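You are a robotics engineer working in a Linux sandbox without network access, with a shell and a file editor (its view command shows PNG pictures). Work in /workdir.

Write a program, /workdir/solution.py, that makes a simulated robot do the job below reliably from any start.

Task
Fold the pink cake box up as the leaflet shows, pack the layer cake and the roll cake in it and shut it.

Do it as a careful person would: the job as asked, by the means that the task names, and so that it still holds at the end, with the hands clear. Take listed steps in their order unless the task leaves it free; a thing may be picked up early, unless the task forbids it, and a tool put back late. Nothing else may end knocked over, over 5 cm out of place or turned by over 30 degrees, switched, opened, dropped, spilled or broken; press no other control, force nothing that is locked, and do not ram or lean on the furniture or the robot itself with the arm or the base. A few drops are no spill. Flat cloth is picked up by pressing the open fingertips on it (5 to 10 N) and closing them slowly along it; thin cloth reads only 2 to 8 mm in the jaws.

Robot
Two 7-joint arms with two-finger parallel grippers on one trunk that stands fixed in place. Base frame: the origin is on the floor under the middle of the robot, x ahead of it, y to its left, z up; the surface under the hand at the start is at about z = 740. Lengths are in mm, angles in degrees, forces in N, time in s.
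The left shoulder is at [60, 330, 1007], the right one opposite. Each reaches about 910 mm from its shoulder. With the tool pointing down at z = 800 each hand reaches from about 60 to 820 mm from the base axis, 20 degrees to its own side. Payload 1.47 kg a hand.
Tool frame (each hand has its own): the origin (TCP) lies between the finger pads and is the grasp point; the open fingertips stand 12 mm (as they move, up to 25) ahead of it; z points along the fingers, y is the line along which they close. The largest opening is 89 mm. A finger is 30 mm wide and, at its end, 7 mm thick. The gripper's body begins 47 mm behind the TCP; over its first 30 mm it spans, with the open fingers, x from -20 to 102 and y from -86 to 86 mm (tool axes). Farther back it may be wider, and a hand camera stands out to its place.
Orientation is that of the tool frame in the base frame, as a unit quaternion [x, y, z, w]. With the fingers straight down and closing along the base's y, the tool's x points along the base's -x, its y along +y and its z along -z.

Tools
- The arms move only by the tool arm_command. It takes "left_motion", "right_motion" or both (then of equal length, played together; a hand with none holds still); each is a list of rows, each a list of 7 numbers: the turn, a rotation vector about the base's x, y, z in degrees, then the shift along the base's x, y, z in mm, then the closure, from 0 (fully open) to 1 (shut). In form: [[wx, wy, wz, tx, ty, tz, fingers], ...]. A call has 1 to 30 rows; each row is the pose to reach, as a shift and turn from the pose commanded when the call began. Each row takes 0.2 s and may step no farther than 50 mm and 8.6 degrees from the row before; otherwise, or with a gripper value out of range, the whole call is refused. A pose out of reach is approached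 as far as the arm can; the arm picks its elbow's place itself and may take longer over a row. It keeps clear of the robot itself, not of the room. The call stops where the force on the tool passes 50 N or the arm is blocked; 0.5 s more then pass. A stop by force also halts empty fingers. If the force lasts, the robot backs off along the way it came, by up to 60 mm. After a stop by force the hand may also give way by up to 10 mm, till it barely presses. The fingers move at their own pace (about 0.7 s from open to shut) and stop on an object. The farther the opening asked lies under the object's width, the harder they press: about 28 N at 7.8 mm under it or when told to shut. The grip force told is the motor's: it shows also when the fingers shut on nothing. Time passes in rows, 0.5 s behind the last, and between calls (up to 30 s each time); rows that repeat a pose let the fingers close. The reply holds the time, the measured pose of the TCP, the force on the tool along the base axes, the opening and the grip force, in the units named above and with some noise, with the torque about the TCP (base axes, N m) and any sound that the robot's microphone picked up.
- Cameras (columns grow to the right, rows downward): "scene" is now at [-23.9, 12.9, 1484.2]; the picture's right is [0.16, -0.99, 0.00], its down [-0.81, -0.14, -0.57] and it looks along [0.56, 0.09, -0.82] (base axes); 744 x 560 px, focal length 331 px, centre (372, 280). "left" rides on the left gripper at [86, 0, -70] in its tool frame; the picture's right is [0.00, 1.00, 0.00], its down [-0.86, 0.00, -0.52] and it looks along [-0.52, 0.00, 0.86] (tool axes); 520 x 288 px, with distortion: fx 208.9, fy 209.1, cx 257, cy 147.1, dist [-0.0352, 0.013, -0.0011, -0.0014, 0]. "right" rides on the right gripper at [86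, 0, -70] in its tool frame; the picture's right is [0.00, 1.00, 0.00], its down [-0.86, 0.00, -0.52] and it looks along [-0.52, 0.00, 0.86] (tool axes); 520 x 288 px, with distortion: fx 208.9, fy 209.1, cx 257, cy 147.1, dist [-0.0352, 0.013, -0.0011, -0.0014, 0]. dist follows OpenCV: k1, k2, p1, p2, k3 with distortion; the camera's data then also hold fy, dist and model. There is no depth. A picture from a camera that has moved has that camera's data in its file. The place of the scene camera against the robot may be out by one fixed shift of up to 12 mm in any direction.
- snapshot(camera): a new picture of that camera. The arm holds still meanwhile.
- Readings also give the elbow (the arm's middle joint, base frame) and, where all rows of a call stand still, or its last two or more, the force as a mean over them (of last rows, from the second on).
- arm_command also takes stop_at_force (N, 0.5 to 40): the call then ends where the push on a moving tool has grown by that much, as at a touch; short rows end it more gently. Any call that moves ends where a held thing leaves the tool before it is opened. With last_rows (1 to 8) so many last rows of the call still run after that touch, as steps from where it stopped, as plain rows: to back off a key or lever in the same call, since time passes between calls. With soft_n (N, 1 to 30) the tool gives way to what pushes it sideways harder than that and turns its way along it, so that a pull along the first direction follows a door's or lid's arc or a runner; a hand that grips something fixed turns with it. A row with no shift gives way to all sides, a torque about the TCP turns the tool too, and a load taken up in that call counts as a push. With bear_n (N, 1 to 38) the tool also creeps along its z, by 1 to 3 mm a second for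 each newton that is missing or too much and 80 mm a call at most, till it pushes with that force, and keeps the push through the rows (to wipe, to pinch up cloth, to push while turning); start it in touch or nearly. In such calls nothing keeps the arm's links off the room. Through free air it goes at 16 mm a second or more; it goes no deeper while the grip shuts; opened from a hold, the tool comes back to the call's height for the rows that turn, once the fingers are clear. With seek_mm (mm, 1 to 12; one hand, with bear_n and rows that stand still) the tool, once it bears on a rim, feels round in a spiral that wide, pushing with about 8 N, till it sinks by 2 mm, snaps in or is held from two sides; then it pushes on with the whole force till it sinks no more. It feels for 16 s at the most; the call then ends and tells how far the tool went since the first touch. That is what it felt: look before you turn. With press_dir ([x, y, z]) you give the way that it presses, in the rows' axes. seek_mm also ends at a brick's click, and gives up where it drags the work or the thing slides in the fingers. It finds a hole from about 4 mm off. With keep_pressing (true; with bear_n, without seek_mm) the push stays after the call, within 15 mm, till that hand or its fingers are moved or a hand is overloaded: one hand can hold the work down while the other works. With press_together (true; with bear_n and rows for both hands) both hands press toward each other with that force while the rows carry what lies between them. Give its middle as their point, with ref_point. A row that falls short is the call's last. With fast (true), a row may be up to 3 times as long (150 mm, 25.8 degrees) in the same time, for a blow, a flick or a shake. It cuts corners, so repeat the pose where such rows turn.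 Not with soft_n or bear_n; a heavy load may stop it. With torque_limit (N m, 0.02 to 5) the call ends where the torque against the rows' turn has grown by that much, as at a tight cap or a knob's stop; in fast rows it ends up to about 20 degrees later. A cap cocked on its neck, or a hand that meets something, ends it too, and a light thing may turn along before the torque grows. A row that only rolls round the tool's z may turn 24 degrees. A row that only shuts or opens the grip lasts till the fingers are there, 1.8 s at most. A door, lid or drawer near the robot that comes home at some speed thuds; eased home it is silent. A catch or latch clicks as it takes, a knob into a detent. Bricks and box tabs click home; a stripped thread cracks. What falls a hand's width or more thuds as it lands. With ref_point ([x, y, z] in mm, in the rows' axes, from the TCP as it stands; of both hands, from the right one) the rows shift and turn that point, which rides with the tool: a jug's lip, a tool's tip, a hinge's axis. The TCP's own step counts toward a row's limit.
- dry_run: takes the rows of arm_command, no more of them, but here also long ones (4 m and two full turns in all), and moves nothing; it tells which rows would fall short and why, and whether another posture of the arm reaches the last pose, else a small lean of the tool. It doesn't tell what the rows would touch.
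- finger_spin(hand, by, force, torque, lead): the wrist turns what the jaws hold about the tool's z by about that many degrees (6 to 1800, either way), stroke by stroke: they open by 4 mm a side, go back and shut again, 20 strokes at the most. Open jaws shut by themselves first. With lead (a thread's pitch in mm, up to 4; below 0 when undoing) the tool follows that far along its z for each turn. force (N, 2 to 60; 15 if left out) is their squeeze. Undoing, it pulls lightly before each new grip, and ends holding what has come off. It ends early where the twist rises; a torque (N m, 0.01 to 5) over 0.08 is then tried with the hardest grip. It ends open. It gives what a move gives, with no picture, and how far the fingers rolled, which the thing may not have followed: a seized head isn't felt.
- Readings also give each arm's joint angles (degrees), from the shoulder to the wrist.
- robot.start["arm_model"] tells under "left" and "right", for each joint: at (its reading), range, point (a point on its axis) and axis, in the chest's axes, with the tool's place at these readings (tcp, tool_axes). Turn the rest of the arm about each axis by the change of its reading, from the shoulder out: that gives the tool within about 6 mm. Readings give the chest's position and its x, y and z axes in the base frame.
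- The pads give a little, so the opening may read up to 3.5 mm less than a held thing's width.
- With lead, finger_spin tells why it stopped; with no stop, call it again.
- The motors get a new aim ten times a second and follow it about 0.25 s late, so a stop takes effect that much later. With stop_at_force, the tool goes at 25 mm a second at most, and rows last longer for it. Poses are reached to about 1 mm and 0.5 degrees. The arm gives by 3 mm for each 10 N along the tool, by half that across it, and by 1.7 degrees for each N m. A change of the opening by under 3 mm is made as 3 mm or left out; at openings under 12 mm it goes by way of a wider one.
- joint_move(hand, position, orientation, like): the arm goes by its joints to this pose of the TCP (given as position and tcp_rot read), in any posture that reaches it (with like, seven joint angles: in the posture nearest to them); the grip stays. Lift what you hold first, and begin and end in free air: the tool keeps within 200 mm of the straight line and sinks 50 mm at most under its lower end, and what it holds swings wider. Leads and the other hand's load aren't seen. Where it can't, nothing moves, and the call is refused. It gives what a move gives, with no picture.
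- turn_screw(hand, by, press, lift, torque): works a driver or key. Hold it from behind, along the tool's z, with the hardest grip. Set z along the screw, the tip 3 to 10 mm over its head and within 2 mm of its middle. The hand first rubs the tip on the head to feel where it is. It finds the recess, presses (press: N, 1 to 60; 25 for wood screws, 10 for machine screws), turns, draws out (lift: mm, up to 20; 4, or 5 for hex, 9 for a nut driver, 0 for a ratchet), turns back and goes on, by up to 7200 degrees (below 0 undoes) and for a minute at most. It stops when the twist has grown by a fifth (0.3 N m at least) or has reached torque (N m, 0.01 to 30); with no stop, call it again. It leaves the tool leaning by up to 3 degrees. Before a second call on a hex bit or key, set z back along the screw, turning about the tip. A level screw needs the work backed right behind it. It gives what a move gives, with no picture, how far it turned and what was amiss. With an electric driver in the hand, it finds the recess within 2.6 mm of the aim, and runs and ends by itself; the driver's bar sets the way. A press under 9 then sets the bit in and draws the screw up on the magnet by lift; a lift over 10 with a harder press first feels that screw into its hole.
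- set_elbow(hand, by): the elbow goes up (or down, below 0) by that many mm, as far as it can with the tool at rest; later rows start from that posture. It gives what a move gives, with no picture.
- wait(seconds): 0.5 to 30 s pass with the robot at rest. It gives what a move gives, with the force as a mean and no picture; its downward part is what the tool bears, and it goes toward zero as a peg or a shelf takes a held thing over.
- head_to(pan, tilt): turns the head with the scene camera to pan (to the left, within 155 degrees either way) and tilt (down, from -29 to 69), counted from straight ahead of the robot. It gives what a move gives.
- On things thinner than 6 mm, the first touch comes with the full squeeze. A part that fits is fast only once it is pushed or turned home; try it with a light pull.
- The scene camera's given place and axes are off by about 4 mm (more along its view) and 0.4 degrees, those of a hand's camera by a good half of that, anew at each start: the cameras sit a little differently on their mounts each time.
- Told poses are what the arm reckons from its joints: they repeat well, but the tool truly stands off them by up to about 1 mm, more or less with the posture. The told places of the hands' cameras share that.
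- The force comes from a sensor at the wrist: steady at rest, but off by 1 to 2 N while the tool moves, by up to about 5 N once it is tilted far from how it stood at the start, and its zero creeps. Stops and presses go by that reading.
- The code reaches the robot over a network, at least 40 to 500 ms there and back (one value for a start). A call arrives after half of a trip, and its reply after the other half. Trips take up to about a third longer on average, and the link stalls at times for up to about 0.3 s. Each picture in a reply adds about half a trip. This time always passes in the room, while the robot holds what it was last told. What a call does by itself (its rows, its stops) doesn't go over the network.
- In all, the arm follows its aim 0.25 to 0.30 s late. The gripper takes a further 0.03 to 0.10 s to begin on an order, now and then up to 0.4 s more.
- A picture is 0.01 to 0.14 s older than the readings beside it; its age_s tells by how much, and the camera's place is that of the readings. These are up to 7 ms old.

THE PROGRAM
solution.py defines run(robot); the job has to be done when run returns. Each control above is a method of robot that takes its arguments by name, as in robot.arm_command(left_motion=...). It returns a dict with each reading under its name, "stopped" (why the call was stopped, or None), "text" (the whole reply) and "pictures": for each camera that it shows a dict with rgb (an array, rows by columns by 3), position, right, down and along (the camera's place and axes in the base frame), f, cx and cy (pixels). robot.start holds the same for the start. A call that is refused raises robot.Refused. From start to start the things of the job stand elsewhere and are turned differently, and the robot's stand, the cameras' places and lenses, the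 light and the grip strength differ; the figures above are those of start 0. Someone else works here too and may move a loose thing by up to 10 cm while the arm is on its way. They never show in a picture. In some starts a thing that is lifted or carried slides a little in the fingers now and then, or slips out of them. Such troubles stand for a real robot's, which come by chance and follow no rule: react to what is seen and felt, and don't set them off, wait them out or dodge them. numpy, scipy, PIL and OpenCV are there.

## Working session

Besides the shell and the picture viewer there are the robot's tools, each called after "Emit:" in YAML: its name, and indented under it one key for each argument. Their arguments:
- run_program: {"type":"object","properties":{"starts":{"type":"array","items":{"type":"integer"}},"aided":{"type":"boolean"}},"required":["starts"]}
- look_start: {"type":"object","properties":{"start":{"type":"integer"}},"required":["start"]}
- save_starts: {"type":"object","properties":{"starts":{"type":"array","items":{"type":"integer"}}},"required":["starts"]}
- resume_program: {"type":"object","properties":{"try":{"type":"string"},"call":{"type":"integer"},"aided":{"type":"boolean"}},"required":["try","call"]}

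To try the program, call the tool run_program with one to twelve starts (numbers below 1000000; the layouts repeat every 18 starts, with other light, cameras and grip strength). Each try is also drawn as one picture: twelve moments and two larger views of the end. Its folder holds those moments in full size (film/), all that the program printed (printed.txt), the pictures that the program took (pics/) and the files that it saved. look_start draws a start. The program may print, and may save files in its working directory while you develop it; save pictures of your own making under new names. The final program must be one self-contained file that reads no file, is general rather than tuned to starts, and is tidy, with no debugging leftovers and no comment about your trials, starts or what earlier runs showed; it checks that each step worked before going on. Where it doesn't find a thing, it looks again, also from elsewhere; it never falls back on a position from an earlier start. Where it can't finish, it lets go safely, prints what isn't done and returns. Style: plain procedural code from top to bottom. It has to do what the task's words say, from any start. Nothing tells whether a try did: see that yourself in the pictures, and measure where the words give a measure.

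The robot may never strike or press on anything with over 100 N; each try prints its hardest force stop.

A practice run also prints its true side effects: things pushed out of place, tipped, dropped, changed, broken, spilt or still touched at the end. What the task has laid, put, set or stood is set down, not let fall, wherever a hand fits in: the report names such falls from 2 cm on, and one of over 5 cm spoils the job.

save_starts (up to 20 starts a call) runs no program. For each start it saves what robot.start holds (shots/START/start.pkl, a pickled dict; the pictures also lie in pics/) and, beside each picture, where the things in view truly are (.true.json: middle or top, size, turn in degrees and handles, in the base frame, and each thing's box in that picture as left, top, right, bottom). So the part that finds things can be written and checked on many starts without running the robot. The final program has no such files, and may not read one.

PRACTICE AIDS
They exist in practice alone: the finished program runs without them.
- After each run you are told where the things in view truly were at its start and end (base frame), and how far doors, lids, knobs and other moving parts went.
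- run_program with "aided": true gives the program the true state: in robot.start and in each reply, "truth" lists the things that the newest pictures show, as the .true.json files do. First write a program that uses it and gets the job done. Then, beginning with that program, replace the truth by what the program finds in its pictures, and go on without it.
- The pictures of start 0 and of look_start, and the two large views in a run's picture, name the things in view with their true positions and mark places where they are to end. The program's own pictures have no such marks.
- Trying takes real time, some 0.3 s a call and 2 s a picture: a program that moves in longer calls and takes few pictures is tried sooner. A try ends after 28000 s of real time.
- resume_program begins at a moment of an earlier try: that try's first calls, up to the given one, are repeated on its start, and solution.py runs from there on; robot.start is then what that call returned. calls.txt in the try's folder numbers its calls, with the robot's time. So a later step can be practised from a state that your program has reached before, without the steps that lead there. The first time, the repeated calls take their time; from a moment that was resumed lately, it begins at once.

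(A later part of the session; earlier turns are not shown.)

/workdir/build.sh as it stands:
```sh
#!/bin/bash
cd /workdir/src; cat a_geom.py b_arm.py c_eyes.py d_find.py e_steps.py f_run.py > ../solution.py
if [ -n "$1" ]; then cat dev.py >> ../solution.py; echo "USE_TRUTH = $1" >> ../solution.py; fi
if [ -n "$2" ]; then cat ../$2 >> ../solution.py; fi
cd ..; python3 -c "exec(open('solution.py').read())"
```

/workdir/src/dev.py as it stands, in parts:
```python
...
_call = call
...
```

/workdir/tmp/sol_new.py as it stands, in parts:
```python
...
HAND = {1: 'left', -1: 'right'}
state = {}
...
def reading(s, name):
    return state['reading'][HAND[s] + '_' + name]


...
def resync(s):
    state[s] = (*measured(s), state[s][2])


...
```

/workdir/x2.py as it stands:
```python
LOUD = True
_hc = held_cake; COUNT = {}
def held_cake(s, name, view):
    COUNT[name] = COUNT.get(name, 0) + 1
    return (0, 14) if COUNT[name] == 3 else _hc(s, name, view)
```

Emit:
run_program:
  starts: [4,6,11,12,217,355,357,322]
  aided: true

```text
start 4: the program ran to its end; ended at 49 s after 23 calls; force stops 0; side effects: layer cake broken; picture: runs/157_start4/film.png
truly, at the start (base frame, mm): pink cake box middle [562.0, -28.0, 741.0], turned -108.0 degrees; layer cake middle [671.0, 388.0, 769.0], turned -150.0 degrees; pink cake box inside top [566.0, -29.0, 742.0], turned -108.0 degrees; roll cake middle [711.0, -298.0, 769.0], turned -155.0 degrees; pink cake box left front ear middle [513.0, 116.0, 741.0], turned to -0.0 degrees (shut 90.0, open 0.0); pink cake box front wall middle [474.0, 1.0, 741.0], turned to 0.0 degrees (shut 90.0, open 0.0); pink cake box left outer wall middle [601.0, 91.0, 741.0], turned to 0.0 degrees (shut 90.0, open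 0.0); pink cake box left wall top middle [610.0, 121.0, 741.0], turned to 0.0 degrees (shut 90.0, open 0.0); pink cake box left inner wall middle [620.0, 150.0, 741.0], turned to 0.0 degrees (shut 90.0, open 0.0); pink cake box right front ear middle [438.0, -115.0, 741.0], turned to -0.0 degrees (shut 90.0, open 0.0); pink cake box left back ear middle [686.0, 60.0, 741.0], turned to 0.0 degrees (shut 90.0, open 0.0); pink cake box back wall middle [650.0, -57.0, 741.0], turned to -0.0 degrees (shut 90.0, open 0.0); pink cake box right outer wall middle [523.0, -147.0, 741.0], turned to 0.0 degrees (shut 90.0, open 0.0); pink cake box right wall top middle [513.0, -176.0, 741.0], turned to 0.0 degrees (shut 90.0, open 0.0); black work board middle [671.0, 388.0, 746.0], turned -150.0 degrees
truly, at the end (base frame, mm): pink cake box right front ear middle [438.0, -115.0, 741.0], turned to -0.0 degrees (shut 90.0, open 0.0)
truly, parts that move: pink cake box left front ear turns from 90 (shut) to 0 (open) degrees: -0 at the start, -0 to -0 on the way, -0 at the end; pink cake box front wall turns from 90 (shut) to 0 (open) degrees: 0 at the start, 0 to 0 on the way, 0 at the end; pink cake box left outer wall turns from 90 (shut) to 0 (open) degrees: 0 at the start, 0 to 0 on the way, 0 at the end; pink cake box left wall top turns from 90 (shut) to 0 (open) degrees: 0 at the start, 0 to 0 on the way, 0 at the end; pink cake box left inner wall turns from 90 (shut) to 0 (open) degrees: 0 at the start, 0 to 0 on the way, 0 at the end; pink cake box right front ear turns from 90 (shut) to 0 (open) degrees: -0 at the start, -0 to -0 on the way, -0 at the end; pink cake box left back ear turns from 90 (shut) to 0 (open) degrees: 0 at the start, 0 to 0 on the way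, 0 at the end; pink cake box back wall turns from 90 (shut) to 0 (open) degrees: -0 at the start, -0 to -0 on the way, -0 at the end
3 33.3/2.5 PULSE z766 F2.8
The box is folded, packed and shut.

start 6: the program ran to its end; ended at 48 s after 23 calls; force stops 0; side effects: layer cake broken; picture: runs/157_start6/film.png
truly, at the start (base frame, mm): pink cake box middle [547.0, 90.0, 741.0], turned -106.0 degrees; layer cake middle [638.0, 435.0, 769.0], turned -50.0 degrees; pink cake box inside top [550.0, 88.0, 742.0], turned -106.0 degrees; roll cake middle [618.0, -220.0, 769.0], turned -93.0 degrees; pink cake box right inner wall middle [495.0, -90.0, 741.0], turned to 0.0 degrees (shut 90.0, open 0.0); pink cake box right wall top middle [503.0, -61.0, 741.0], turned to 0.0 degrees (shut 90.0, open 0.0); pink cake box left front ear middle [493.0, 232.0, 741.0], turned to -0.0 degrees (shut 90.0, open 0.0); pink cake box right outer wall middle [512.0, -31.0, 741.0], turned to 0.0 degrees (shut 90.0, open 0.0); pink cake box right front ear middle [425.0, -2.0, 741.0], turned to -0.0 degrees (shut 90.0, open 0.0); pink cake box left inner wall middle [598.0, 269.0, 741.0], turned to 0.0 degrees (shut 90.0, open 0.0); pink cake box left wall top middle [590.0, 240.0, 741.0], turned to 0.0 degrees (shut 90.0, open 0.0); pink cake box left outer wall middle [581.0, 210.0, 741.0], turned to 0.0 degrees (shut 90.0, open 0.0); red work board middle [618.0, -220.0, 746.0], turned -93.0 degrees; pink cake box right back ear middle [600.0, -53.0, 741.0], turned to 0.0 degrees (shut 90.0, open 0.0); black work board middle [638.0, 435.0, 746.0], turned -50.0 degrees; pink cake box front wall middle [458.0, 115.0, 741.0], turned to 0.0 degrees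 (shut 90.0, open 0.0)
truly, at the end (base frame, mm): 
truly, parts that move: pink cake box right inner wall turns from 90 (shut) to 0 (open) degrees: 0 at the start, 0 to 0 on the way, 0 at the end; pink cake box right wall top turns from 90 (shut) to 0 (open) degrees: 0 at the start, 0 to 0 on the way, 0 at the end; pink cake box left front ear turns from 90 (shut) to 0 (open) degrees: -0 at the start, -0 to -0 on the way, -0 at the end; pink cake box right outer wall turns from 90 (shut) to 0 (open) degrees: 0 at the start, 0 to 0 on the way, 0 at the end; pink cake box right front ear turns from 90 (shut) to 0 (open) degrees: -0 at the start, -0 to -0 on the way, -0 at the end; pink cake box left inner wall turns from 90 (shut) to 0 (open) degrees: 0 at the start, 0 to 0 on the way, 0 at the end; pink cake box left wall top turns from 90 (shut) to 0 (open) degrees: 0 at the start, 0 to 0 on the way, 0 at the end; pink cake box left outer wall turns from 90 (shut) to 0 (open) degrees: 0 at the start, 0 to 0 on the way, 0 at the end
3 32.6/1.0 PULSE z752 F1.1
The box is folded, packed and shut.

start 11: the program ran to its end; ended at 48 s after 28 calls; force stops 0; side effects: layer cake broken; picture: runs/157_start11/film.png
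truly, at the start (base frame, mm): pink cake box middle [448.0, -61.0, 741.0], turned -58.0 degrees; layer cake middle [550.0, 293.0, 769.0], turned 99.0 degrees; pink cake box inside top [451.0, -59.0, 742.0], turned -58.0 degrees; roll cake middle [561.0, -373.0, 769.0], turned 14.0 degrees; pink cake box left back ear middle [461.0, 91.0, 741.0], turned to 0.0 degrees (shut 90.0, open 0.0); pink cake box left lid wing middle [548.0, 131.0, 741.0], turned to 0.0 degrees (shut 90.0, open 0.0); pink cake box left outer wall middle [382.0, 45.0, 741.0], turned to 0.0 degrees (shut 90.0, open 0.0); pink cake box right front ear middle [435.0, -212.0, 741.0], turned to -0.0 degrees (shut 90.0, open 0.0); pink cake box left wall top middle [365.0, 72.0, 741.0], turned to 0.0 degrees (shut 90.0, open 0.0); pink cake box back wall middle [526.0, -12.0, 741.0], turned to -0.0 degrees (shut 90.0, open 0.0); pink cake box left inner wall middle [349.0, 98.0, 741.0], turned to 0.0 degrees (shut 90.0, open 0.0); pink cake box lid middle [604.0, 37.0, 741.0], turned to 0.0 degrees (shut 90.0, open 0.0); pink cake box right inner wall middle [547.0, -219.0, 741.0], turned to 0.0 degrees (shut 90.0, open 0.0); pink cake box right wall top middle [530.0, -193.0, 741.0], turned to 0.0 degrees (shut 90.0, open 0.0); pink cake box right outer wall middle [514.0, -167.0, 741.0], turned to 0.0 degrees (shut 90.0, open 0.0); red work board middle [561.0, -373.0, 746.0], turned 14.0 degrees
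truly, at the end (base frame, mm): pink cake box middle [448.0, -61.0, 741.0], turned -58.0 degrees; pink cake box right front ear middle [435.0, -212.0, 741.0], turned to -0.0 degrees (shut 90.0, open 0.0); pink cake box front wall middle [369.0, -109.0, 741.0], turned to 0.0 degrees (shut 90.0, open 0.0); pink cake box left inner wall middle [349.0, 98.0, 741.0], turned to 0.0 degrees (shut 90.0, open 0.0)
truly, parts that move: pink cake box left back ear turns from 90 (shut) to 0 (open) degrees: 0 at the start, 0 to 0 on the way, 0 at the end; pink cake box left lid wing turns from 90 (shut) to 0 (open) degrees: 0 at the start, 0 to 0 on the way, 0 at the end; pink cake box left outer wall turns from 90 (shut) to 0 (open) degrees: 0 at the start, 0 to 0 on the way, 0 at the end; pink cake box right front ear turns from 90 (shut) to 0 (open) degrees: -0 at the start, -0 to -0 on the way, -0 at the end; pink cake box left wall top turns from 90 (shut) to 0 (open) degrees: 0 at the start, 0 to 0 on the way, 0 at the end; pink cake box back wall turns from 90 (shut) to 0 (open) degrees: -0 at the start, -0 to -0 on the way, -0 at the end; pink cake box left inner wall turns from 90 (shut) to 0 (open) degrees: 0 at the start, 0 to 0 on the way, 0 at the end; pink cake box lid turns from 90 (shut) to 0 (open) degrees: 0 at the start, 0 to 0 on the way, 0 at the end
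4 33.5/5.7 32.8/1.3 PULSE z752 F1.4
The box is folded, packed and shut.

start 12: the program ran to its end; ended at 59 s after 34 calls; force stops 0; side effects: layer cake broken; picture: runs/157_start12/film.png
truly, at the start (base frame, mm): pink cake box middle [494.0, 118.0, 741.0], turned -109.0 degrees; layer cake middle [633.0, 423.0, 769.0], turned -23.0 degrees; pink cake box inside top [498.0, 117.0, 742.0], turned -109.0 degrees; roll cake middle [572.0, -272.0, 769.0], turned -15.0 degrees; pink cake box right inner wall middle [434.0, -59.0, 741.0], turned to 0.0 degrees (shut 90.0, open 0.0); pink cake box left front ear middle [446.0, 262.0, 741.0], turned to -0.0 degrees (shut 90.0, open 0.0); pink cake box right wall top middle [444.0, -30.0, 741.0], turned to 0.0 degrees (shut 90.0, open 0.0); pink cake box right outer wall middle [454.0, 0.0, 741.0], turned to 0.0 degrees (shut 90.0, open 0.0); pink cake box left inner wall middle [554.0, 295.0, 741.0], turned to 0.0 degrees (shut 90.0, open 0.0); pink cake box left wall top middle [544.0, 266.0, 741.0], turned to 0.0 degrees (shut 90.0, open 0.0); pink cake box right back ear middle [542.0, -26.0, 741.0], turned to 0.0 degrees (shut 90.0, open 0.0); pink cake box left outer wall middle [534.0, 237.0, 741.0], turned to 0.0 degrees (shut 90.0, open 0.0); red work board middle [572.0, -272.0, 746.0], turned -15.0 degrees; pink cake box right front ear middle [369.0, 32.0, 741.0], turned to -0.0 degrees (shut 90.0, open 0.0); pink cake box front wall middle [407.0, 147.0, 741.0], turned to 0.0 degrees (shut 90.0, open 0.0); pink cake box right lid wing middle [636.0, -45.0, 741.0], turned to 0.0 degrees (shut 90.0, open 0.0)
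truly, at the end (base frame, mm): pink cake box middle [494.0, 118.0, 741.0], turned -109.0 degrees; pink cake box left front ear middle [446.0, 262.0, 741.0], turned to -0.0 degrees (shut 90.0, open 0.0); pink cake box front wall middle [407.0, 147.0, 741.0], turned to 0.0 degrees (shut 90.0, open 0.0)
truly, parts that move: pink cake box right inner wall turns from 90 (shut) to 0 (open) degrees: 0 at the start, 0 to 0 on the way, 0 at the end; pink cake box left front ear turns from 90 (shut) to 0 (open) degrees: -0 at the start, -0 to -0 on the way, -0 at the end; pink cake box right wall top turns from 90 (shut) to 0 (open) degrees: 0 at the start, 0 to 0 on the way, 0 at the end; pink cake box right outer wall turns from 90 (shut) to 0 (open) degrees: 0 at the start, 0 to 0 on the way, 0 at the end; pink cake box left inner wall turns from 90 (shut) to 0 (open) degrees: 0 at the start, 0 to 0 on the way, 0 at the end; pink cake box left wall top turns from 90 (shut) to 0 (open) degrees: 0 at the start, 0 to 0 on the way, 0 at the end; pink cake box right back ear turns from 90 (shut) to 0 (open) degrees: 0 at the start, 0 to 0 on the way, 0 at the end; pink cake box left outer wall turns from 90 (shut) to 0 (open) degrees: 0 at the start, 0 to 0 on the way, 0 at the end
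5 33.3/4.5 33.7/3.9 33.3/1.3 PULSE z752 F0.7
The box is folded, packed and shut.

start 217: the program ran to its end; ended at 63 s after 38 calls; force stops 0; side effects: layer cake broken; picture: runs/157_start217/film.png
truly, at the start (base frame, mm): pink cake box middle [550.0, -13.0, 741.0], turned -92.0 degrees; layer cake middle [731.0, 365.0, 769.0], turned -19.0 degrees; pink cake box inside top [554.0, -13.0, 742.0], turned -92.0 degrees; roll cake middle [679.0, -310.0, 769.0], turned -159.0 degrees; pink cake box right front ear middle [454.0, -131.0, 741.0], turned to -0.0 degrees (shut 90.0, open 0.0); pink cake box right inner wall middle [542.0, -200.0, 741.0], turned to 0.0 degrees (shut 90.0, open 0.0); pink cake box right wall top middle [544.0, -169.0, 741.0], turned to 0.0 degrees (shut 90.0, open 0.0); pink cake box right outer wall middle [545.0, -138.0, 741.0], turned to 0.0 degrees (shut 90.0, open 0.0); pink cake box front wall middle [458.0, -9.0, 741.0], turned to 0.0 degrees (shut 90.0, open 0.0); pink cake box right back ear middle [636.0, -138.0, 741.0], turned to 0.0 degrees (shut 90.0, open 0.0); red work board middle [679.0, -310.0, 746.0], turned -159.0 degrees
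truly, at the end (base frame, mm): 
truly, parts that move: pink cake box right front ear turns from 90 (shut) to 0 (open) degrees: -0 at the start, -0 to -0 on the way, -0 at the end; pink cake box right inner wall turns from 90 (shut) to 0 (open) degrees: 0 at the start, 0 to 0 on the way, 0 at the end; pink cake box right wall top turns from 90 (shut) to 0 (open) degrees: 0 at the start, 0 to 0 on the way, 0 at the end; pink cake box right outer wall turns from 90 (shut) to 0 (open) degrees: 0 at the start, 0 to 0 on the way, 0 at the end; pink cake box front wall turns from 90 (shut) to 0 (open) degrees: 0 at the start, 0 to 0 on the way, 0 at the end; pink cake box right back ear turns from 90 (shut) to 0 (open) degrees: 0 at the start, 0 to 0 on the way, 0 at the end; pink cake box left front ear turns from 90 (shut) to 0 (open) degrees: -0 at the start, -0 to -0 on the way, -0 at the end; pink cake box left inner wall turns from 90 (shut) to 0 (open) degrees: 0 at the start, 0 to 0 on the way, 0 at the end
6 33.9/5.2 33.9/5.5 33.9/5.1 33.1/1.6 PULSE z767 F1.9
The box is folded, packed and shut.

start 355: the program ran to its end; ended at 47 s after 23 calls; force stops 0; side effects: layer cake broken; picture: runs/157_start355/film.png
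truly, at the start (base frame, mm): pink cake box middle [447.0, -61.0, 741.0], turned -110.0 degrees; layer cake middle [680.0, 242.0, 769.0], turned -165.0 degrees; pink cake box inside top [451.0, -63.0, 742.0], turned -110.0 degrees; roll cake middle [637.0, -284.0, 771.0], turned 15.0 degrees; pink cake box right back ear middle [491.0, -207.0, 741.0], turned to -0.0 degrees (shut 90.0, open 0.0); pink cake box right inner wall middle [383.0, -237.0, 741.0], turned to 0.0 degrees (shut 90.0, open 0.0); pink cake box right wall top middle [394.0, -208.0, 741.0], turned to 0.0 degrees (shut 90.0, open 0.0); pink cake box right lid wing middle [585.0, -228.0, 741.0], turned to -0.1 degrees (shut 90.0, open 0.0); pink cake box right outer wall middle [404.0, -179.0, 741.0], turned to -0.0 degrees (shut 90.0, open 0.0); red work board middle [637.0, -284.0, 747.0], turned 14.0 degrees; pink cake box back wall middle [534.0, -93.0, 741.0], turned to 0.0 degrees (shut 90.0, open 0.0); pink cake box right front ear middle [320.0, -144.0, 741.0], turned to -0.0 degrees (shut 90.0, open 0.0); pink cake box lid middle [620.0, -124.0, 741.0], turned to -0.0 degrees (shut 90.0, open 0.0); pink cake box tuck flap middle [703.0, -154.0, 741.0], turned to 0.0 degrees (shut 90.0, open 0.0); pink cake box front wall middle [360.0, -30.0, 741.0], turned to 0.0 degrees (shut 90.0, open 0.0); pink cake box left lid wing middle [660.0, -22.0, 741.0], turned to -0.0 degrees (shut 90.0, open 0.0)
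truly, at the end (base frame, mm): pink cake box middle [447.0, -61.0, 741.0], turned -110.0 degrees; pink cake box right inner wall middle [383.0, -237.0, 741.0], turned to 0.0 degrees (shut 90.0, open 0.0); pink cake box right wall top middle [394.0, -208.0, 741.0], turned to 0.0 degrees (shut 90.0, open 0.0); pink cake box right outer wall middle [404.0, -179.0, 741.0], turned to -0.0 degrees (shut 90.0, open 0.0); pink cake box right front ear middle [320.0, -144.0, 741.0], turned to -0.0 degrees (shut 90.0, open 0.0)
truly, parts that move: pink cake box right back ear turns from 90 (shut) to 0 (open) degrees: -0 at the start, -0 to -0 on the way, -0 at the end; pink cake box right inner wall turns from 90 (shut) to 0 (open) degrees: 0 at the start, 0 to 0 on the way, 0 at the end; pink cake box right wall top turns from 90 (shut) to 0 (open) degrees: 0 at the start, 0 to 0 on the way, 0 at the end; pink cake box right lid wing turns from 90 (shut) to 0 (open) degrees: -0.1 at the start, -0.1 to -0.1 on the way, -0.1 at the end; pink cake box right outer wall turns from 90 (shut) to 0 (open) degrees: -0 at the start, -0 to -0 on the way, -0 at the end; pink cake box back wall turns from 90 (shut) to 0 (open) degrees: 0 at the start, 0 to 0 on the way, 0 at the end; pink cake box right front ear turns from 90 (shut) to 0 (open) degrees: -0 at the start, -0 to -0 on the way, -0 at the end; pink cake box lid turns from 90 (shut) to 0 (open) degrees: -0 at the start, -0 to -0 on the way, -0 at the end
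3 33.1/1.4 PULSE z752 F1.7
The box is folded, packed and shut.

start 357: the program ran to its end; ended at 55 s after 33 calls; force stops 0; side effects: layer cake broken; picture: runs/157_start357/film.png
truly, at the start (base frame, mm): pink cake box middle [395.0, -30.0, 741.0], turned -79.0 degrees; layer cake middle [528.0, 333.0, 769.0], turned 39.0 degrees; pink cake box inside top [399.0, -29.0, 742.0], turned -79.0 degrees; roll cake middle [599.0, -320.0, 769.0], turned 43.0 degrees; pink cake box right outer wall middle [420.0, -152.0, 741.0], turned to 0.0 degrees (shut 90.0, open 0.0); pink cake box right wall top middle [426.0, -183.0, 741.0], turned to 0.0 degrees (shut 90.0, open 0.0); pink cake box left back ear middle [460.0, 108.0, 741.0], turned to 0.0 degrees (shut 90.0, open 0.0); black work board middle [528.0, 333.0, 746.0], turned 39.0 degrees; pink cake box right inner wall middle [432.0, -213.0, 741.0], turned to 0.0 degrees (shut 90.0, open 0.0); pink cake box left lid wing middle [556.0, 114.0, 741.0], turned to 0.0 degrees (shut 90.0, open 0.0); pink cake box right back ear middle [508.0, -131.0, 741.0], turned to 0.0 degrees (shut 90.0, open 0.0); pink cake box left inner wall middle [358.0, 154.0, 741.0], turned to 0.0 degrees (shut 90.0, open 0.0); pink cake box right front ear middle [330.0, -167.0, 741.0], turned to -0.0 degrees (shut 90.0, open 0.0); pink cake box left wall top middle [364.0, 123.0, 741.0], turned to 0.0 degrees (shut 90.0, open 0.0); pink cake box left outer wall middle [370.0, 93.0, 741.0], turned to 0.0 degrees (shut 90.0, open 0.0); pink cake box back wall middle [486.0, -11.0, 741.0], turned to -0.0 degrees (shut 90.0, open 0.0)
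truly, at the end (base frame, mm): pink cake box middle [395.0, -30.0, 741.0], turned -79.0 degrees; pink cake box right inner wall middle [432.0, -213.0, 741.0], turned to 0.0 degrees (shut 90.0, open 0.0); pink cake box right front ear middle [330.0, -167.0, 741.0], turned to -0.0 degrees (shut 90.0, open 0.0); pink cake box right wall top middle [426.0, -183.0, 741.0], turned to 0.0 degrees (shut 90.0, open 0.0); pink cake box left inner wall middle [358.0, 154.0, 741.0], turned to 0.0 degrees (shut 90.0, open 0.0); pink cake box right outer wall middle [420.0, -152.0, 741.0], turned to 0.0 degrees (shut 90.0, open 0.0); pink cake box left wall top middle [364.0, 123.0, 741.0], turned to 0.0 degrees (shut 90.0, open 0.0); pink cake box left outer wall middle [370.0, 93.0, 741.0], turned to 0.0 degrees (shut 90.0, open 0.0)
truly, parts that move: pink cake box right outer wall turns from 90 (shut) to 0 (open) degrees: 0 at the start, 0 to 0 on the way, 0 at the end; pink cake box right wall top turns from 90 (shut) to 0 (open) degrees: 0 at the start, 0 to 0 on the way, 0 at the end; pink cake box left back ear turns from 90 (shut) to 0 (open) degrees: 0 at the start, 0 to 0 on the way, 0 at the end; pink cake box right inner wall turns from 90 (shut) to 0 (open) degrees: 0 at the start, 0 to 0 on the way, 0 at the end; pink cake box left lid wing turns from 90 (shut) to 0 (open) degrees: 0 at the start, 0 to 0 on the way, 0 at the end; pink cake box right back ear turns from 90 (shut) to 0 (open) degrees: 0 at the start, 0 to 0 on the way, 0 at the end; pink cake box left inner wall turns from 90 (shut) to 0 (open) degrees: 0 at the start, 0 to 0 on the way, 0 at the end; pink cake box right front ear turns from 90 (shut) to 0 (open) degrees: -0 at the start, -0 to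 -0 on the way, -0 at the end
5 33.5/4.0 34.1/3.9 32.9/1.7 PULSE z767 F1.6
The box is folded, packed and shut.

start 322: the program ran to its end; ended at 108 s after 54 calls; force stops 0; side effects: layer cake broken; picture: runs/157_start322/film.png
truly, at the start (base frame, mm): pink cake box middle [539.0, 96.0, 741.0], turned -58.0 degrees; layer cake middle [681.0, 433.0, 769.0], turned -65.0 degrees; pink cake box inside top [542.0, 98.0, 742.0], turned -58.0 degrees; roll cake middle [705.0, -133.0, 769.0], turned 30.0 degrees; pink cake box left inner wall middle [439.0, 255.0, 741.0], turned to 0.0 degrees (shut 90.0, open 0.0); pink cake box left wall top middle [456.0, 228.0, 741.0], turned to 0.0 degrees (shut 90.0, open 0.0); pink cake box left back ear middle [551.0, 247.0, 741.0], turned to 0.0 degrees (shut 90.0, open 0.0); pink cake box left outer wall middle [472.0, 202.0, 741.0], turned to 0.0 degrees (shut 90.0, open 0.0); pink cake box left lid wing middle [639.0, 287.0, 741.0], turned to 0.0 degrees (shut 90.0, open 0.0); pink cake box left front ear middle [397.0, 151.0, 741.0], turned to -0.0 degrees (shut 90.0, open 0.0); pink cake box back wall middle [617.0, 145.0, 741.0], turned to -0.0 degrees (shut 90.0, open 0.0); black work board middle [681.0, 433.0, 746.0], turned -65.0 degrees; pink cake box lid middle [695.0, 193.0, 741.0], turned to 0.0 degrees (shut 90.0, open 0.0); pink cake box front wall middle [460.0, 47.0, 741.0], turned to 0.0 degrees (shut 90.0, open 0.0); pink cake box tuck flap middle [769.0, 240.0, 741.0], turned to -0.0 degrees (shut 90.0, open 0.0)
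truly, at the end (base frame, mm): pink cake box left inner wall middle [439.0, 255.0, 741.0], turned to 0.0 degrees (shut 90.0, open 0.0); pink cake box left wall top middle [456.0, 228.0, 741.0], turned to 0.0 degrees (shut 90.0, open 0.0); pink cake box left outer wall middle [472.0, 202.0, 741.0], turned to 0.0 degrees (shut 90.0, open 0.0); pink cake box left front ear middle [397.0, 151.0, 741.0], turned to -0.0 degrees (shut 90.0, open 0.0)
truly, parts that move: pink cake box left inner wall turns from 90 (shut) to 0 (open) degrees: 0 at the start, 0 to 0 on the way, 0 at the end; pink cake box left wall top turns from 90 (shut) to 0 (open) degrees: 0 at the start, 0 to 0 on the way, 0 at the end; pink cake box left back ear turns from 90 (shut) to 0 (open) degrees: 0 at the start, 0 to 0 on the way, 0 at the end; pink cake box left outer wall turns from 90 (shut) to 0 (open) degrees: 0 at the start, 0 to 0 on the way, 0 at the end; pink cake box left lid wing turns from 90 (shut) to 0 (open) degrees: 0 at the start, 0 to 0 on the way, 0 at the end; pink cake box left front ear turns from 90 (shut) to 0 (open) degrees: -0 at the start, -0 to -0 on the way, -0 at the end; pink cake box back wall turns from 90 (shut) to 0 (open) degrees: -0 at the start, -0 to -0 on the way, -0 at the end; pink cake box lid turns from 90 (shut) to 0 (open) degrees: 0 at the start, 0 to 0 on the way, 0 at the end
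9 34.0/6.0 33.2/3.3 33.6/3.1 34.0/3.3 33.2/4.0 32.8/1.2 PULSE z752 F1.7
The box is folded, packed and shut.
```

```bash
cd /workdir
for r in 149 150 151 152; do d=$(ls -d runs/${r}_* | head -1); echo "#### $r"; awk '/^def pack_and_shut\(\):$/{n++} n>=2' $d/solution.py | tail -n +3 | cut -c1-260 | head -24; for d in runs/${r}_*; do echo "== $d"; grep -v "The box is" $d/printed.txt | cut -c1-400; done; done
```

```text
#### 149
def A(go, w, *_): go(64); go(50); go(47); go(w, 6)
def B(go, w, *_): go(64); go(47); go(47); _call('wait', seconds=1); go(w, 6)
def C(go, w, *_): go(64); go(w, 6)
WAYS = dict(A=A, B=B, C=C)
== runs/149_start11
l A0.5/0.9! C0.8/3.2! B1.3/6.0 A0.5/1.6! B0.0/2.5! C1.2/3.5!
r A-0.6/2.4! C0.0/3.1! B1.3/3.8 B0.1/6.8 A1.3/3.6 C0.9/2.5! B1.5/5.2 C1.1/5.9 A0.8/2.1! A1.4/6.8 C1.4/6.8 B1.4/6.6 C1.4/7.2 A1.4/6.4 B1.4/6.5
== runs/149_start217
l B0.5/1.6! A1.7/4.4 C0.3/1.8! A1.5/4.0! B1.8/7.6 C2.1/6.9 C2.1/6.8 B1.8/7.8 A1.8/7.2 C1.8/7.2 B1.8/7.7 A2.1/6.9 A2.1/6.8 C1.8/7.5 B1.8/8.0
r A0.2/1.1! C0.8/2.8! B1.1/5.1 C0.5/2.8! B1.7/4.7 A0.8/3.5 C1.1/3.0! B1.9/5.1 A1.3/6.0 A1.6/5.6 B1.3/6.3 C1.6/6.2 C1.6/5.2 A1.6/6.0 B1.9/4.8
== runs/149_start320
l A1.7/6.2 B1.7/6.0 C1.7/5.4 A1.3/6.0 B1.3/6.0 C1.7/5.8 B1.7/5.5 C1.7/5.8 A1.7/5.8 C1.7/5.7 B1.7/5.7 A1.7/6.1 C1.7/5.8 B1.7/5.2 A1.7/5.4
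r C1.3/6.2 A1.3/5.9 B1.3/6.3 A2.1/5.1 C1.3/6.5 B1.7/6.1 C1.7/5.7 B1.7/5.8 A1.7/5.6 B1.7/6.0 A1.7/5.6 C1.7/5.5 C1.7/5.7 A1.7/5.6 B1.7/5.7
== runs/149_start322
l A1.4/5.2 C1.0/5.2 B1.8/4.6 C1.4/4.9 A0.6/2.5! B1.6/5.4 A1.6/5.4 B1.6/5.3 C1.6/5.8 A1.6/5.1 B1.6/5.5 C1.6/5.7 A1.6/4.9 B1.6/5.9 C1.6/5.4
r C1.0/4.6 B1.4/3.6 A0.6/0.6! B0.8/2.5! A1.6/5.1 C0.4/2.0! B1.0/3.8 A1.4/3.6 C1.0/4.2 B1.0/3.7 A1.4/3.2! C1.8/6.8 B1.4/7.2 A1.8/7.2 C1.8/5.8
== runs/149_start4
l B0.7/1.0! C0.7/3.1! A1.6/4.8 C1.6/5.3 B0.3/2.5! A1.2/5.2 C1.2/5.2 B1.2/4.9 A1.2/5.4 B0.6/1.2! A1.5/5.2 C1.2/5.7 A1.5/5.5 B1.5/5.2 C1.5/4.8
r B0.7/2.0! A1.3/4.5 C0.0/2.7! C1.3/4.0 B1.3/4.3 A1.3/4.3 C1.0/4.8 B1.3/4.0 A1.0/5.1 A1.3/3.9 C1.3/3.8 B1.0/4.8 A1.3/4.2 B1.3/3.8 C0.3/2.5!
== runs/149_start6
l A0.7/1.0! C0.7/3.5! B1.3/7.3 C1.6/6.7 A1.3/7.2 B1.3/6.9 B0.3/1.6! C0.2/1.9! A0.5/2.1!
r C0.0/0.8! B-0.7/5.5 A-0.4/5.0 B0.7/1.4! A1.3/4.2 C0.6/2.2! C0.9/2.1!
#### 150
def S(go, w, *_): go(64); go(64, 0, 45); go(0, 6, 45); go(64, 3, 45); go(64); go(47); go(w, 6)
def W(go, w, *_): go(64); go(89, 3); go(64); go(47); go(w, 6)
def N(go, w, *_): go(w + 12); go(w, 6)
WAYS = dict(S=S, W=W, N=N)
== runs/150_start11
l S0.9/5.5 N0.5/0.8! W-0.4/4.8 S0.8/3.0! N1.6/4.4 W0.5/2.2! N1.5/5.9 S1.5/5.1 W0.4/2.4! W0.6/2.2!
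r S1.7/5.8 N1.7/5.7 W0.5/0.9! S1.2/3.2! W1.3/6.2 N1.3/4.6 N0.9/2.4! S1.5/6.6 W1.5/6.3 W1.5/7.1 N1.9/5.8 S1.5/6.8 N1.9/5.9 W1.9/5.7 S1.5/6.2
== runs/150_start217
l N1.3/5.3 S1.3/5.2 W1.0/6.0 W1.3/4.4 N1.3/4.4 S1.0/4.7 S1.3/3.9! W1.9/5.5 N1.9/5.2 N1.9/4.8 S1.3/5.7 W1.3/5.3 S1.3/5.4 N1.3/5.6 W1.3/5.0
r N-0.1/2.1! S1.7/4.0 W0.3/3.1! S1.1/4.7 N0.5/3.0! W1.1/5.1 W1.7/4.0 N1.1/4.6 S1.7/4.8 W0.8/3.7 S1.1/2.9! N1.6/5.5 W1.6/6.2 N1.6/5.5 S1.6/5.3
== runs/150_start4
l N0.0/1.1! S0.7/3.8! W1.6/6.6 S1.6/6.6 N1.3/6.9 W1.3/7.2 W1.3/6.6 N1.6/7.1 S1.6/5.7 W1.3/6.7 S1.6/5.8 N1.6/5.7 S1.3/6.8 N1.3/6.2 W1.3/6.7
r N0.7/3.1! W0.3/1.9! S1.3/4.3 W1.0/4.9 N1.6/3.8 S1.3/4.2 N0.3/3.1! W0.2/4.1 S1.3/3.8 S1.3/3.5 W1.3/3.1! N1.6/6.2 N1.6/5.6 S1.6/6.3 W1.6/6.7
== runs/150_start6
l W0.7/1.1! S0.7/3.3! N0.3/1.7! N0.6/1.8! W0.5/2.0!
r N0.0/1.2! S1.3/3.7 W0.3/1.6! S1.3/4.1 W0.9/1.5! N-0.5/2.4!
#### 151

def SHUT(go, w, *_): go(64); go(64, 0, 45); go(0, 6, 45); go(64, 3, 45); go(64); go(47); go(w, 6)
def T(go, w, *_): go(64); go(64, 0, 45); go(0, 6, 45); go(70, 3, 45); _call('wait', seconds=10); go(64); go(47); go(47); go(w, 6)
def U(go, w, *_): go(64); go(64, 0, 45); go(64, 6, 45); go(64, 3, 45); go(64); go(47); go(w, 6)
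WAYS = dict(S=SHUT, T=T, U=U)
== runs/151_start11
Traceback (most recent call last):
  File "solution.py", line 1351, in run
    _run(Spy(robot))
    ~~~~^^^^^^^^^^^^
  File "solution.py", line 1167, in run
    pack_and_shut()
    ~~~~~~~~~~~~~^^
  File "solution.py", line 1354, in pack_and_shut
    for s, name in ((1, 'layer cake'), (-1, 'roll cake')): series(s, name, WAYS)
                                                           ^^^^^^
NameError: name 'series' is not defined
== runs/151_start217
Traceback (most recent call last):
  File "solution.py", line 1351, in run
    _run(Spy(robot))
    ~~~~^^^^^^^^^^^^
  File "solution.py", line 1167, in run
    pack_and_shut()
    ~~~~~~~~~~~~~^^
  File "solution.py", line 1354, in pack_and_shut
    for s, name in ((1, 'layer cake'), (-1, 'roll cake')): series(s, name, WAYS)
                                                           ^^^^^^
NameError: name 'series' is not defined
== runs/151_start4
Traceback (most recent call last):
  File "solution.py", line 1351, in run
    _run(Spy(robot))
    ~~~~^^^^^^^^^^^^
  File "solution.py", line 1167, in run
    pack_and_shut()
    ~~~~~~~~~~~~~^^
  File "solution.py", line 1354, in pack_and_shut
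    for s, name in ((1, 'layer cake'), (-1, 'roll cake')): series(s, name, WAYS)
                                                           ^^^^^^
NameError: name 'series' is not defined
== runs/151_start6
Traceback (most recent call last):
  File "solution.py", line 1351, in run
    _run(Spy(robot))
    ~~~~^^^^^^^^^^^^
  File "solution.py", line 1167, in run
    pack_and_shut()
    ~~~~~~~~~~~~~^^
  File "solution.py", line 1354, in pack_and_shut
    for s, name in ((1, 'layer cake'), (-1, 'roll cake')): series(s, name, WAYS)
                                                           ^^^^^^
NameError: name 'series' is not defined
#### 152
def T(go, w, *_): go(64); go(64, 0, 45); go(0, 6, 45); go(70, 3, 45); _call('wait', seconds=10); go(64); go(47); go(47); go(w, 6)
def U(go, w, *_): go(64); go(64, 0, 45); go(64, 6, 45); go(64, 3, 45); go(64); go(47); go(w, 6)
WAYS = dict(S=SHUT, T=T, U=U)
== runs/152_start11
l T6 U4 S4 S5 [U0.5/1.3] (27:8.1) T8 T9 S8 U8 T8 U8 S8 T7 S9 U7 T8 S7 U7 S7 U7 T7
r [T0.5/2.1] (28:7.4) S7 U7 T7 S8 U7 U7 T7 S7 S7 T7 U7 T7 U7 S7 S8 U7 T7 T8 U7 S7
== runs/152_start217
l S7 U5 [T-0.7/3.1] (28:7.5) U7 T7 S7 S7 T8 U7 S7 T7 U7 T7 U7 S7 U7 T7 S7 U7 S7 T7
r T6 [S-0.1/2.6] (28:7.6) U7 S7 U7 T7 T8 S7 U8 U7 S7 T8 T8 U7 S7 T7 U7 S7 U7 T7 S7
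== runs/152_start4
l T6 U6 S6 T6 U6 S5 U5 T6 S5 T5 U6 S6 T6 U5 S6 T5 U6 S5 U5 S6 T5
r S6 U6 T6 T6 S5 U6 U5 S6 T5 U5 S5 T6 T6 U6 S6 S6 U5 T6 T6 U6 S6
== runs/152_start6
l S7 T6 U7 [U0.7/1.3] (27:8.4) S8 T9 S9 U8 T6 S7 [T0.6/2.0] (20:9.5)
r [S-0.6/1.8] (27:6.8) U8 T7 U7 S6 T7 T7 S7 U8 S7 U7 T7 U7 S7 T7 S7 [U0.6/2.5] (25:4.4) T4 S4 U3 [T0.6/1.9] (23:4.1)
```

```bash
cd /workdir && for r in 098 125; do d=$(ls -d runs/${r}_* | head -1); echo "#### $r"; tail -n 32 $d/solution.py | cut -c1-240; for d in runs/${r}_*; do echo "== $d"; grep -v "The box is" $d/printed.txt | cut -c1-700; done; done
```

```text
#### 098
            out += ' F%s%s' % (h[0], np.round(r[h + '_force']).astype(int).tolist())
        t = r.get('truth') or []; t = t.get('things', t) if isinstance(t, dict) else t
        print(out, ' '.join('%s=%.0f' % (short(NAMES[x['name'][14:]]), x['now']) for x in t if x['name'][14:] in NAMES and NAMES[x['name'][14:]] in pictures))
        return r
def angles(names=None):
    t = state['reading'].get('truth') or []; t = t.get('things', t) if isinstance(t, dict) else t
    d = {NAMES[x['name'][14:]]: x['now'] for x in t if x['name'][14:] in NAMES}
    b = [x for x in t if x['name'] == 'pink cake box']
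    return ' '.join('%s=%.0f' % (short(k), d[k]) for k in sorted(d) if names is None or k in names) + (' box%s t%s' % (b[0]['centre'], b[0]['tilt']) if b else '')
def step(s, pose, names=None, **k):
    path(s, [pose], **k); p, R = measured(s)
    print(np.round(pose[0][1:]), 'o%.0f/%.1f' % (pose[2] if len(pose) > 2 else 0, reading(s, 'gripper_width')), 'e', (p - state[s][0])[1:], 'F', np.round(reading(s, 'force')), angles(names))

def say(w, s=1, names=None):
    print('      ', w, 'w %.1f' % reading(s, 'gripper_width'), np.round(reading(s, 'force')), angles(names or [HAND[s] + k for k in (' top', ' inner', ' back ear', ' front ear', ' outer')] + ['front']))
_ls = lid_shut
def lid_shut():
    ok = _ls(); t = LOG[-2]['true']['folds']; print('   side view: lid %.1f' % state['folds']['lid'], ok, 'true', t.get('lid'), t.get('tuck'), t.get('front')); return ok
USE_TRUTH = False
exec(open('/workdir/xg0.py').read())
print = builtins.print
def fastG(n, d=9.8, back=3.2):
    def way(s, w0):
        t0 = state['reading']['time_s']
        rawv(s, [(46, 4)])
        S = rawv(s, [(w0 - d if i < n else w0 - d + back, -0.5 * (i + 1)) for i in range(8)]); w = reading(s, 'gripper_width'); f = reading(s, 'gripper_force')
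        return S + '(%.1f %.1f)' % (w - w0 + d - back, f), w0 - d + back
    return way
def pack_and_shut():
  for s, name, depth in ((1, 'layer cake', 24), (-1, 'roll cake', 21)):
    trial_series(s, name, depth, dict(a=fastG(1), b=fastG(2)), 8)
  stand_aside(); call('head_to', pan=150, tilt=-20); photograph('scene')
== runs/098_start11
layer cake a(-1.1 7.0)!:5.5/43 b(-0.3 0.1)!:1.0/37 a(1.0 4.9):4.1/38 b(-0.6 7.6)!:6.6/41 a(0.6 5.2):3.4/37 b(1.4 4.8):2.4/36 a(-0.2 7.2)!:6.6/40 b(0.6 3.0)!:1.9/33 a(0.6 1.6)!:1.2/30 bS8(1.8 5.1):3.0/30
roll cake a(-1.1 5.9)!:5.9/44 b(-1.1 6.1):5.7/44 a(-1.1 6.3):5.4/43 b(0.1 2.5):2.7/40 a(-0.7 7.0)!:6.8/44 b(0.5 2.0):1.9/38 a(-0.2 6.6)!:7.0/43 b(-0.6 8.2)!:7.5/43 a(0.6 2.1):1.9/35 b(1.3 4.2):4.0/37 a(0.1 3.0):3.1/34 b(0.5 2.9):2.1/33 a(1.6 4.7):4.1/35 b(0.8 3.6):1.7/31 a(2.0 3.1):3.7/31 b(0.9 2.6):1.9/29
== runs/098_start4
layer cake a(-1.1 6.9)!:6.0/44 b(-1.4 7.3)!:3.4/41 a(0.3 0.2)!:0.3/36 b(0.8 3.1):2.7/35 a(-1.2 6.5)!:6.5/40 b(-0.9 6.9)!:5.9/39 a(-0.2 0.2)!:0.9/32 b(1.4 4.2):4.2/34 a(0.7 2.7):2.8/31 b(1.4 4.6):2.8/31 a(-1.0 6.0)!:5.9/35 b(0.7 3.6):3.0/31 a(-1.0 6.8)!:6.2/35 b(-1.0 6.5)!:5.7/34 a(1.1 2.1):1.7/29 b(1.3 4.1):3.8/31
roll cake a(-1.1 6.8)!:5.7/44 b(-1.1 6.2)!:6.0/44 a(-1.1 5.3)!:5.7/44 b(-1.4 7.1)!:6.7/45 a(-1.1 5.7)!:5.8/44 b(-1.1 6.1)!:5.9/44 a(-1.1 6.3)!:5.4/43 b(-1.1 6.0)!:5.7/44 a(-1.1 5.7)!:5.7/44 b(-1.1 5.8)!:5.6/44 a(0.6 4.0):3.9/42 b(0.6 2.3):2.0/39 a(0.4 4.6)!:4.7/41 b(1.0 3.6):3.0/39 a(-1.0 5.7)!:6.2/43 b(-1.3 7.2)!:7.1/43
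== runs/098_start6
layer cake a(-1.1 7.3)!:5.7/43 b(3.0 0.0)!:0.9/38 a(-4.2 13.2)!:2.0/35 b(0.6 5.7)s2s1!:2.5/34 a(0.4 2.2)!:1.8/31 b(1.0 4.3):3.4/31 a(1.7 7.6)s2!:1.8/28 b(0.8 4.0):3.5/29
roll cake a(1.7 5.3):1.0/37 b(-0.7 8.1)!:7.9/43 a(0.6 1.6):1.5/34 b(-0.2 6.3):5.9/37 a(0.9 1.5):1.7/31 b(0.2 2.4):2.1/29
#### 125
    print('done', *('%s %s' % (n[:5], np.r_[(TRUE[n][:2] - TRUE['pose'][:2]) @ turn(TRUE['pose'][2])[:2, :2], (TRUE[n][3] - TRUE['pose'][2]) % 180 - 90]) for n in CAKE_HEIGHT if n in TRUE))
    stand_aside(); call('head_to', pan=150, tilt=-20); photograph('scene'); photograph('left'); photograph('right')
USE_TRUTH = False
exec(open('/workdir/xg0.py').read())
print = builtins.print
def cake_true(name):
    t = state['reading']['truth']; t = t.get('things', t) if isinstance(t, dict) else t
    return next(x for x in t if x['name'] == name)
def pack_and_shut():
  for s, name, depth, lo, hi, per in ((1, 'layer cake', 27, 32.6, 37.6, 1), (-1, 'roll cake', 23, 32.6, 37.6, 2)):
    goal = at_cake(s, name, depth); out = []
    for n in range(8):
        call('wait', seconds=0.5); c = cake_true(name); yaw = s * ((s * c['yaw'] + 135) % 180 - 135)
        p, R, _ = waypoint(vec(*c['centre'][:2], 12 + CAKE_HEIGHT[name] - depth), down(yaw), 40, (0, 0, 0))
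        play({s: [(p, R, 50)]}, hold=2, mm=25)
        d = R[:, 0] * (12 if n % 2 else -12); rows = []
        for i in range(30):
            z = np.interp(i, (1, 5, 22, 26), (0, 20, 20, 0)); f = np.interp(i, (6, 20), (0, 1))
            o = 50 if i >= 28 else (lo, hi)[(i // per) % 2] if i else lo
            rows.append([0, 0, 0, d[0] * f, d[1] * f, z, 1 - o / 89])
        t0 = state['reading']['time_s']
        r = _call('arm_command', **{HAND[s] + '_motion': rows}); dt = r['time_s'] - t0
        S = 'S' + re.search(r'row (\d+)', r['stopped']).group(1) if r['stopped'] else ''
        moved = (vec(*cake_true(name)['centre']) - c['centre']) @ unit(d)
        resync(s)
        if S: play({s: [(p, R, reading(s, 'gripper_width'))]}, mm=10)
        rawv(s, [(50, 0)]); resync(s); state[s] = (*state[s][:2], 50)
        rawv(s, [(39.6, 0)]); pr = wf(s); rawv(s, [(50, 0)]); resync(s); state[s] = (*state[s][:2], 50)
        out.append('%s(%.1fs %.0f %s)' % (S, dt, moved, pr))
    print(name[:5], ' '.join(out))
    shift(s, vec(0, 0, 80), 56)
  stand_aside(); call('head_to', pan=150, tilt=-20); photograph('scene'); photograph('left'); photograph('right')
== runs/125_start11
layer (11.2s 2 39.8/0.0) (10.8s 1 39.4/0.4) (11.4s 1 39.8/0.5) (11.2s 1 40.2/0.1) (10.9s 2 39.4/0.5) (9.6s 1 40.2/0.6) (10.4s 2 39.8/0.0) (9.9s 1 39.4/0.7)
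roll  (7.2s -2 37.8/1.1) (7.4s 1 40.2/0.2) (7.8s -1 39.8/0.5) (8.2s 1 40.2/1.0) (8.7s -1 39.8/0.2) (7.9s 1 40.2/0.0) (7.8s -2 39.8/1.0) (8.0s 1 40.2/0.1)
done layer [278.5 245.7 -23. ] roll  [ -60.2 -330.3   72. ]
== runs/125_start4
layer (12.5s 2 39.4/0.2) (11.8s 2 39.4/0.1) (11.6s 4 40.1/0.1) (10.8s 2 40.1/0.1) (12.4s 1 39.4/0.5) (10.1s 2 39.4/0.5) (11.3s 0 39.4/0.1) (11.7s 1 39.4/0.5)
roll  (9.5s -2 40.1/0.1) (9.4s 3 39.1/0.6) (8.5s -2 39.4/0.1) (9.4s 1 39.4/0.6) (9.3s -3 38.4/1.6) (7.7s 3 39.4/0.7) (9.0s -3 39.4/0.7) (8.5s 2 38.1/1.5)
done layer [-24.2 430.6 -42. ] roll  [ 237.9 -198.2  -47. ]
== runs/125_start6
layer (12.6s 1 39.4/0.1) (11.5s 2 39.4/0.1) (12.4s 1 39.4/0.4) (12.4s 2 39.4/0.2) (12.0s 0 39.4/0.3) (12.2s 1 40.1/0.1) (12.1s -1 39.4/1.1) (13.0s 2 39.4/0.2)
roll  (9.5s 0 39.4/0.0) (9.3s 0 39.1/0.0) (8.9s -1 40.1/0.0) (9.0s 0 39.4/0.0) (9.1s 0 39.4/0.0) (8.4s 0 39.4/0.1) (9.1s 0 39.1/0.1) (8.6s 1 40.1/0.0)
done layer [ -3.6 353.7  56. ] roll  [ 154.1 -276.2   13. ]
```

```bash
cd /workdir && cat xg0.py | cut -c1-260
```

```text
def lay_out(): call('head_to', pan=0, tilt=57); stand_aside()
def fold_box(): pass
def raw(s, rows, **k):
    r = _call('arm_command', **{HAND[s] + '_motion': [[0, 0, 0, 0, 0, z, 1 - o / 89] for o, z in rows]}, **k)
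    return 'S%s ' % re.search(r'row (\d+)', r['stopped']).group(1) if r['stopped'] else ''
def at_cake(s, name, depth):
    photograph('scene'); T = TRUE[name].copy()
    def goal(above, along=0):
        yaw = s * ((s * T[3] + 135) % 180 - 135)
        return waypoint(vec(*T[:2], 12 + CAKE_HEIGHT[name] + above) + turn(yaw) @ vec(along, 0, 0), down(yaw), 40, (0, 0, 0))[:2]
    play({s: [(*goal(60), 64)]}, hold=2)
    return goal
def wf(s): return '%.1f/%.1f' % (reading(s, 'gripper_width'), reading(s, 'gripper_force'))
def rawv(s, rows):
    r = _call('arm_command', **{HAND[s] + '_motion': [[0, 0, 0, 0, 0, z, 1 - o / 89] for o, z in rows]})
    return 'S' + re.search(r'row (\d+)', r['stopped']).group(1) if r['stopped'] else ''
def trial_series(s, name, depth, ways, rounds, adapt=True):
    rng = np.random.default_rng(int(abs(state['reading']['right_position'][0] * 10))); goal = at_cake(s, name, depth); w0 = 42.0; out = []
    for n in range(rounds):
      for k, way in ways.items():
        call('wait', seconds=0.5); t = state['reading']['truth']; t = t.get('things', t) if isinstance(t, dict) else t
        c = next(x for x in t if x['name'] == name); yaw = s * ((s * c['yaw'] + 135) % 180 - 135)
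        P = vec(*c['centre'][:2], 12 + CAKE_HEIGHT[name] - depth) + turn(yaw) @ vec(0, rng.uniform(-1.5, 1.5), 0)
        p, R, _ = waypoint(P, down(yaw + rng.uniform(-1.5, 1.5)), 40, (0, 0, 0))
        play({s: [(p, R, 50)]}, hold=2, mm=25)
        S, w = way(s, w0); resync(s)
        S += rawv(s, [(w, 5), (w, 10), (w, 15)] + [(w, 15)] * 4).lower(); ws = []
        for j in range(3):
            ws.append((reading(s, 'gripper_width'), reading(s, 'gripper_force')))
            if j < 2: S += rawv(s, [(w, 0)]).lower()
        t = state['reading']['truth']; t = t.get('things', t) if isinstance(t, dict) else t
        up = next(x for x in t if x['name'] == name)['centre'][2] - c['centre'][2]
        W, F = np.mean(ws, 0); est = W + F / 0.6
        out.append('%s%s%s:%.1f/%.0f' % (k, S, '' if up > 11 else '!', F, est))
        if adapt and est < w0 - 1.6: w0 = est + 0.5
        resync(s); _call('arm_command', **{HAND[s] + '_motion': [[0, 0, 0, *((p - state[s][0]) * f).tolist(), 1 - w / 89] for f in (0.4, 0.7, 0.95)]})
        raw(s, [(50, 0)]); resync(s); state[s] = (*state[s][:2], 50)
      if w0 < 31: break
    print(name, ' '.join(out))
    shift(s, vec(0, 0, 80), 56)
```

```bash
cd /workdir
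cat xf0.py - > tmp/x2.py <<'E'
def rows(s, R):
    r = _call('arm_command', **{HAND[s] + '_motion': [[0, 0, 0, 0, 0, z, 1 - o / 89] for o, z in R]})
    return reading(s, 'gripper_width')
def pack_and_shut():
    s = 1; P = builtins.print
    for d in (-0.6, -1.0, -1.4, -1.6, -2, -2.4, -2.8, -3.4, 0.6, 1.0, 1.4, 1.6, 2, 2.8):
        rows(s, [(60, 0)]); m = rows(s, [(44, 0)] * 2); t = state['reading']['time_s']
        w = rows(s, [(m + d, 0)] * 3); P('%.1f%+.1f>%.1f' % (m, d, w), end=' ')
    P()
    for seq in ([32, 47], [32, 47, 47, 47, 47], [32, 32, 47], [32, 46.5, 35, 35], [32, 32, 35, 35], [32, 32, 32, 33, 33], [32, 32, 33, 33], [32, 33, 33, 33]):
        rows(s, [(60, 0)]); m = rows(s, [(47, 0)] * 2); t = state['reading']['time_s']
        w = rows(s, [(o, 4 * (i + 1)) for i, o in enumerate(seq)]); dt = state['reading']['time_s'] - t
        _call('wait', seconds=1); w2 = reading(s, 'gripper_width'); w3 = rows(s, [(seq[-1], -4 * len(seq))])
        P(seq, '%.1f t%.1f %.1f %.1f %.1f' % (m, dt, w, w2, w3))
    m = rows(s, [(47, 0)] * 2); P('steps', end=' ')
    for _ in range(5): m = rows(s, [(m - 1.8, 0)] * 2); P('%.1f' % m, end=' ')
    resync(s)
E
./build.sh False tmp/x2.py
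```

```text
(no output)
```

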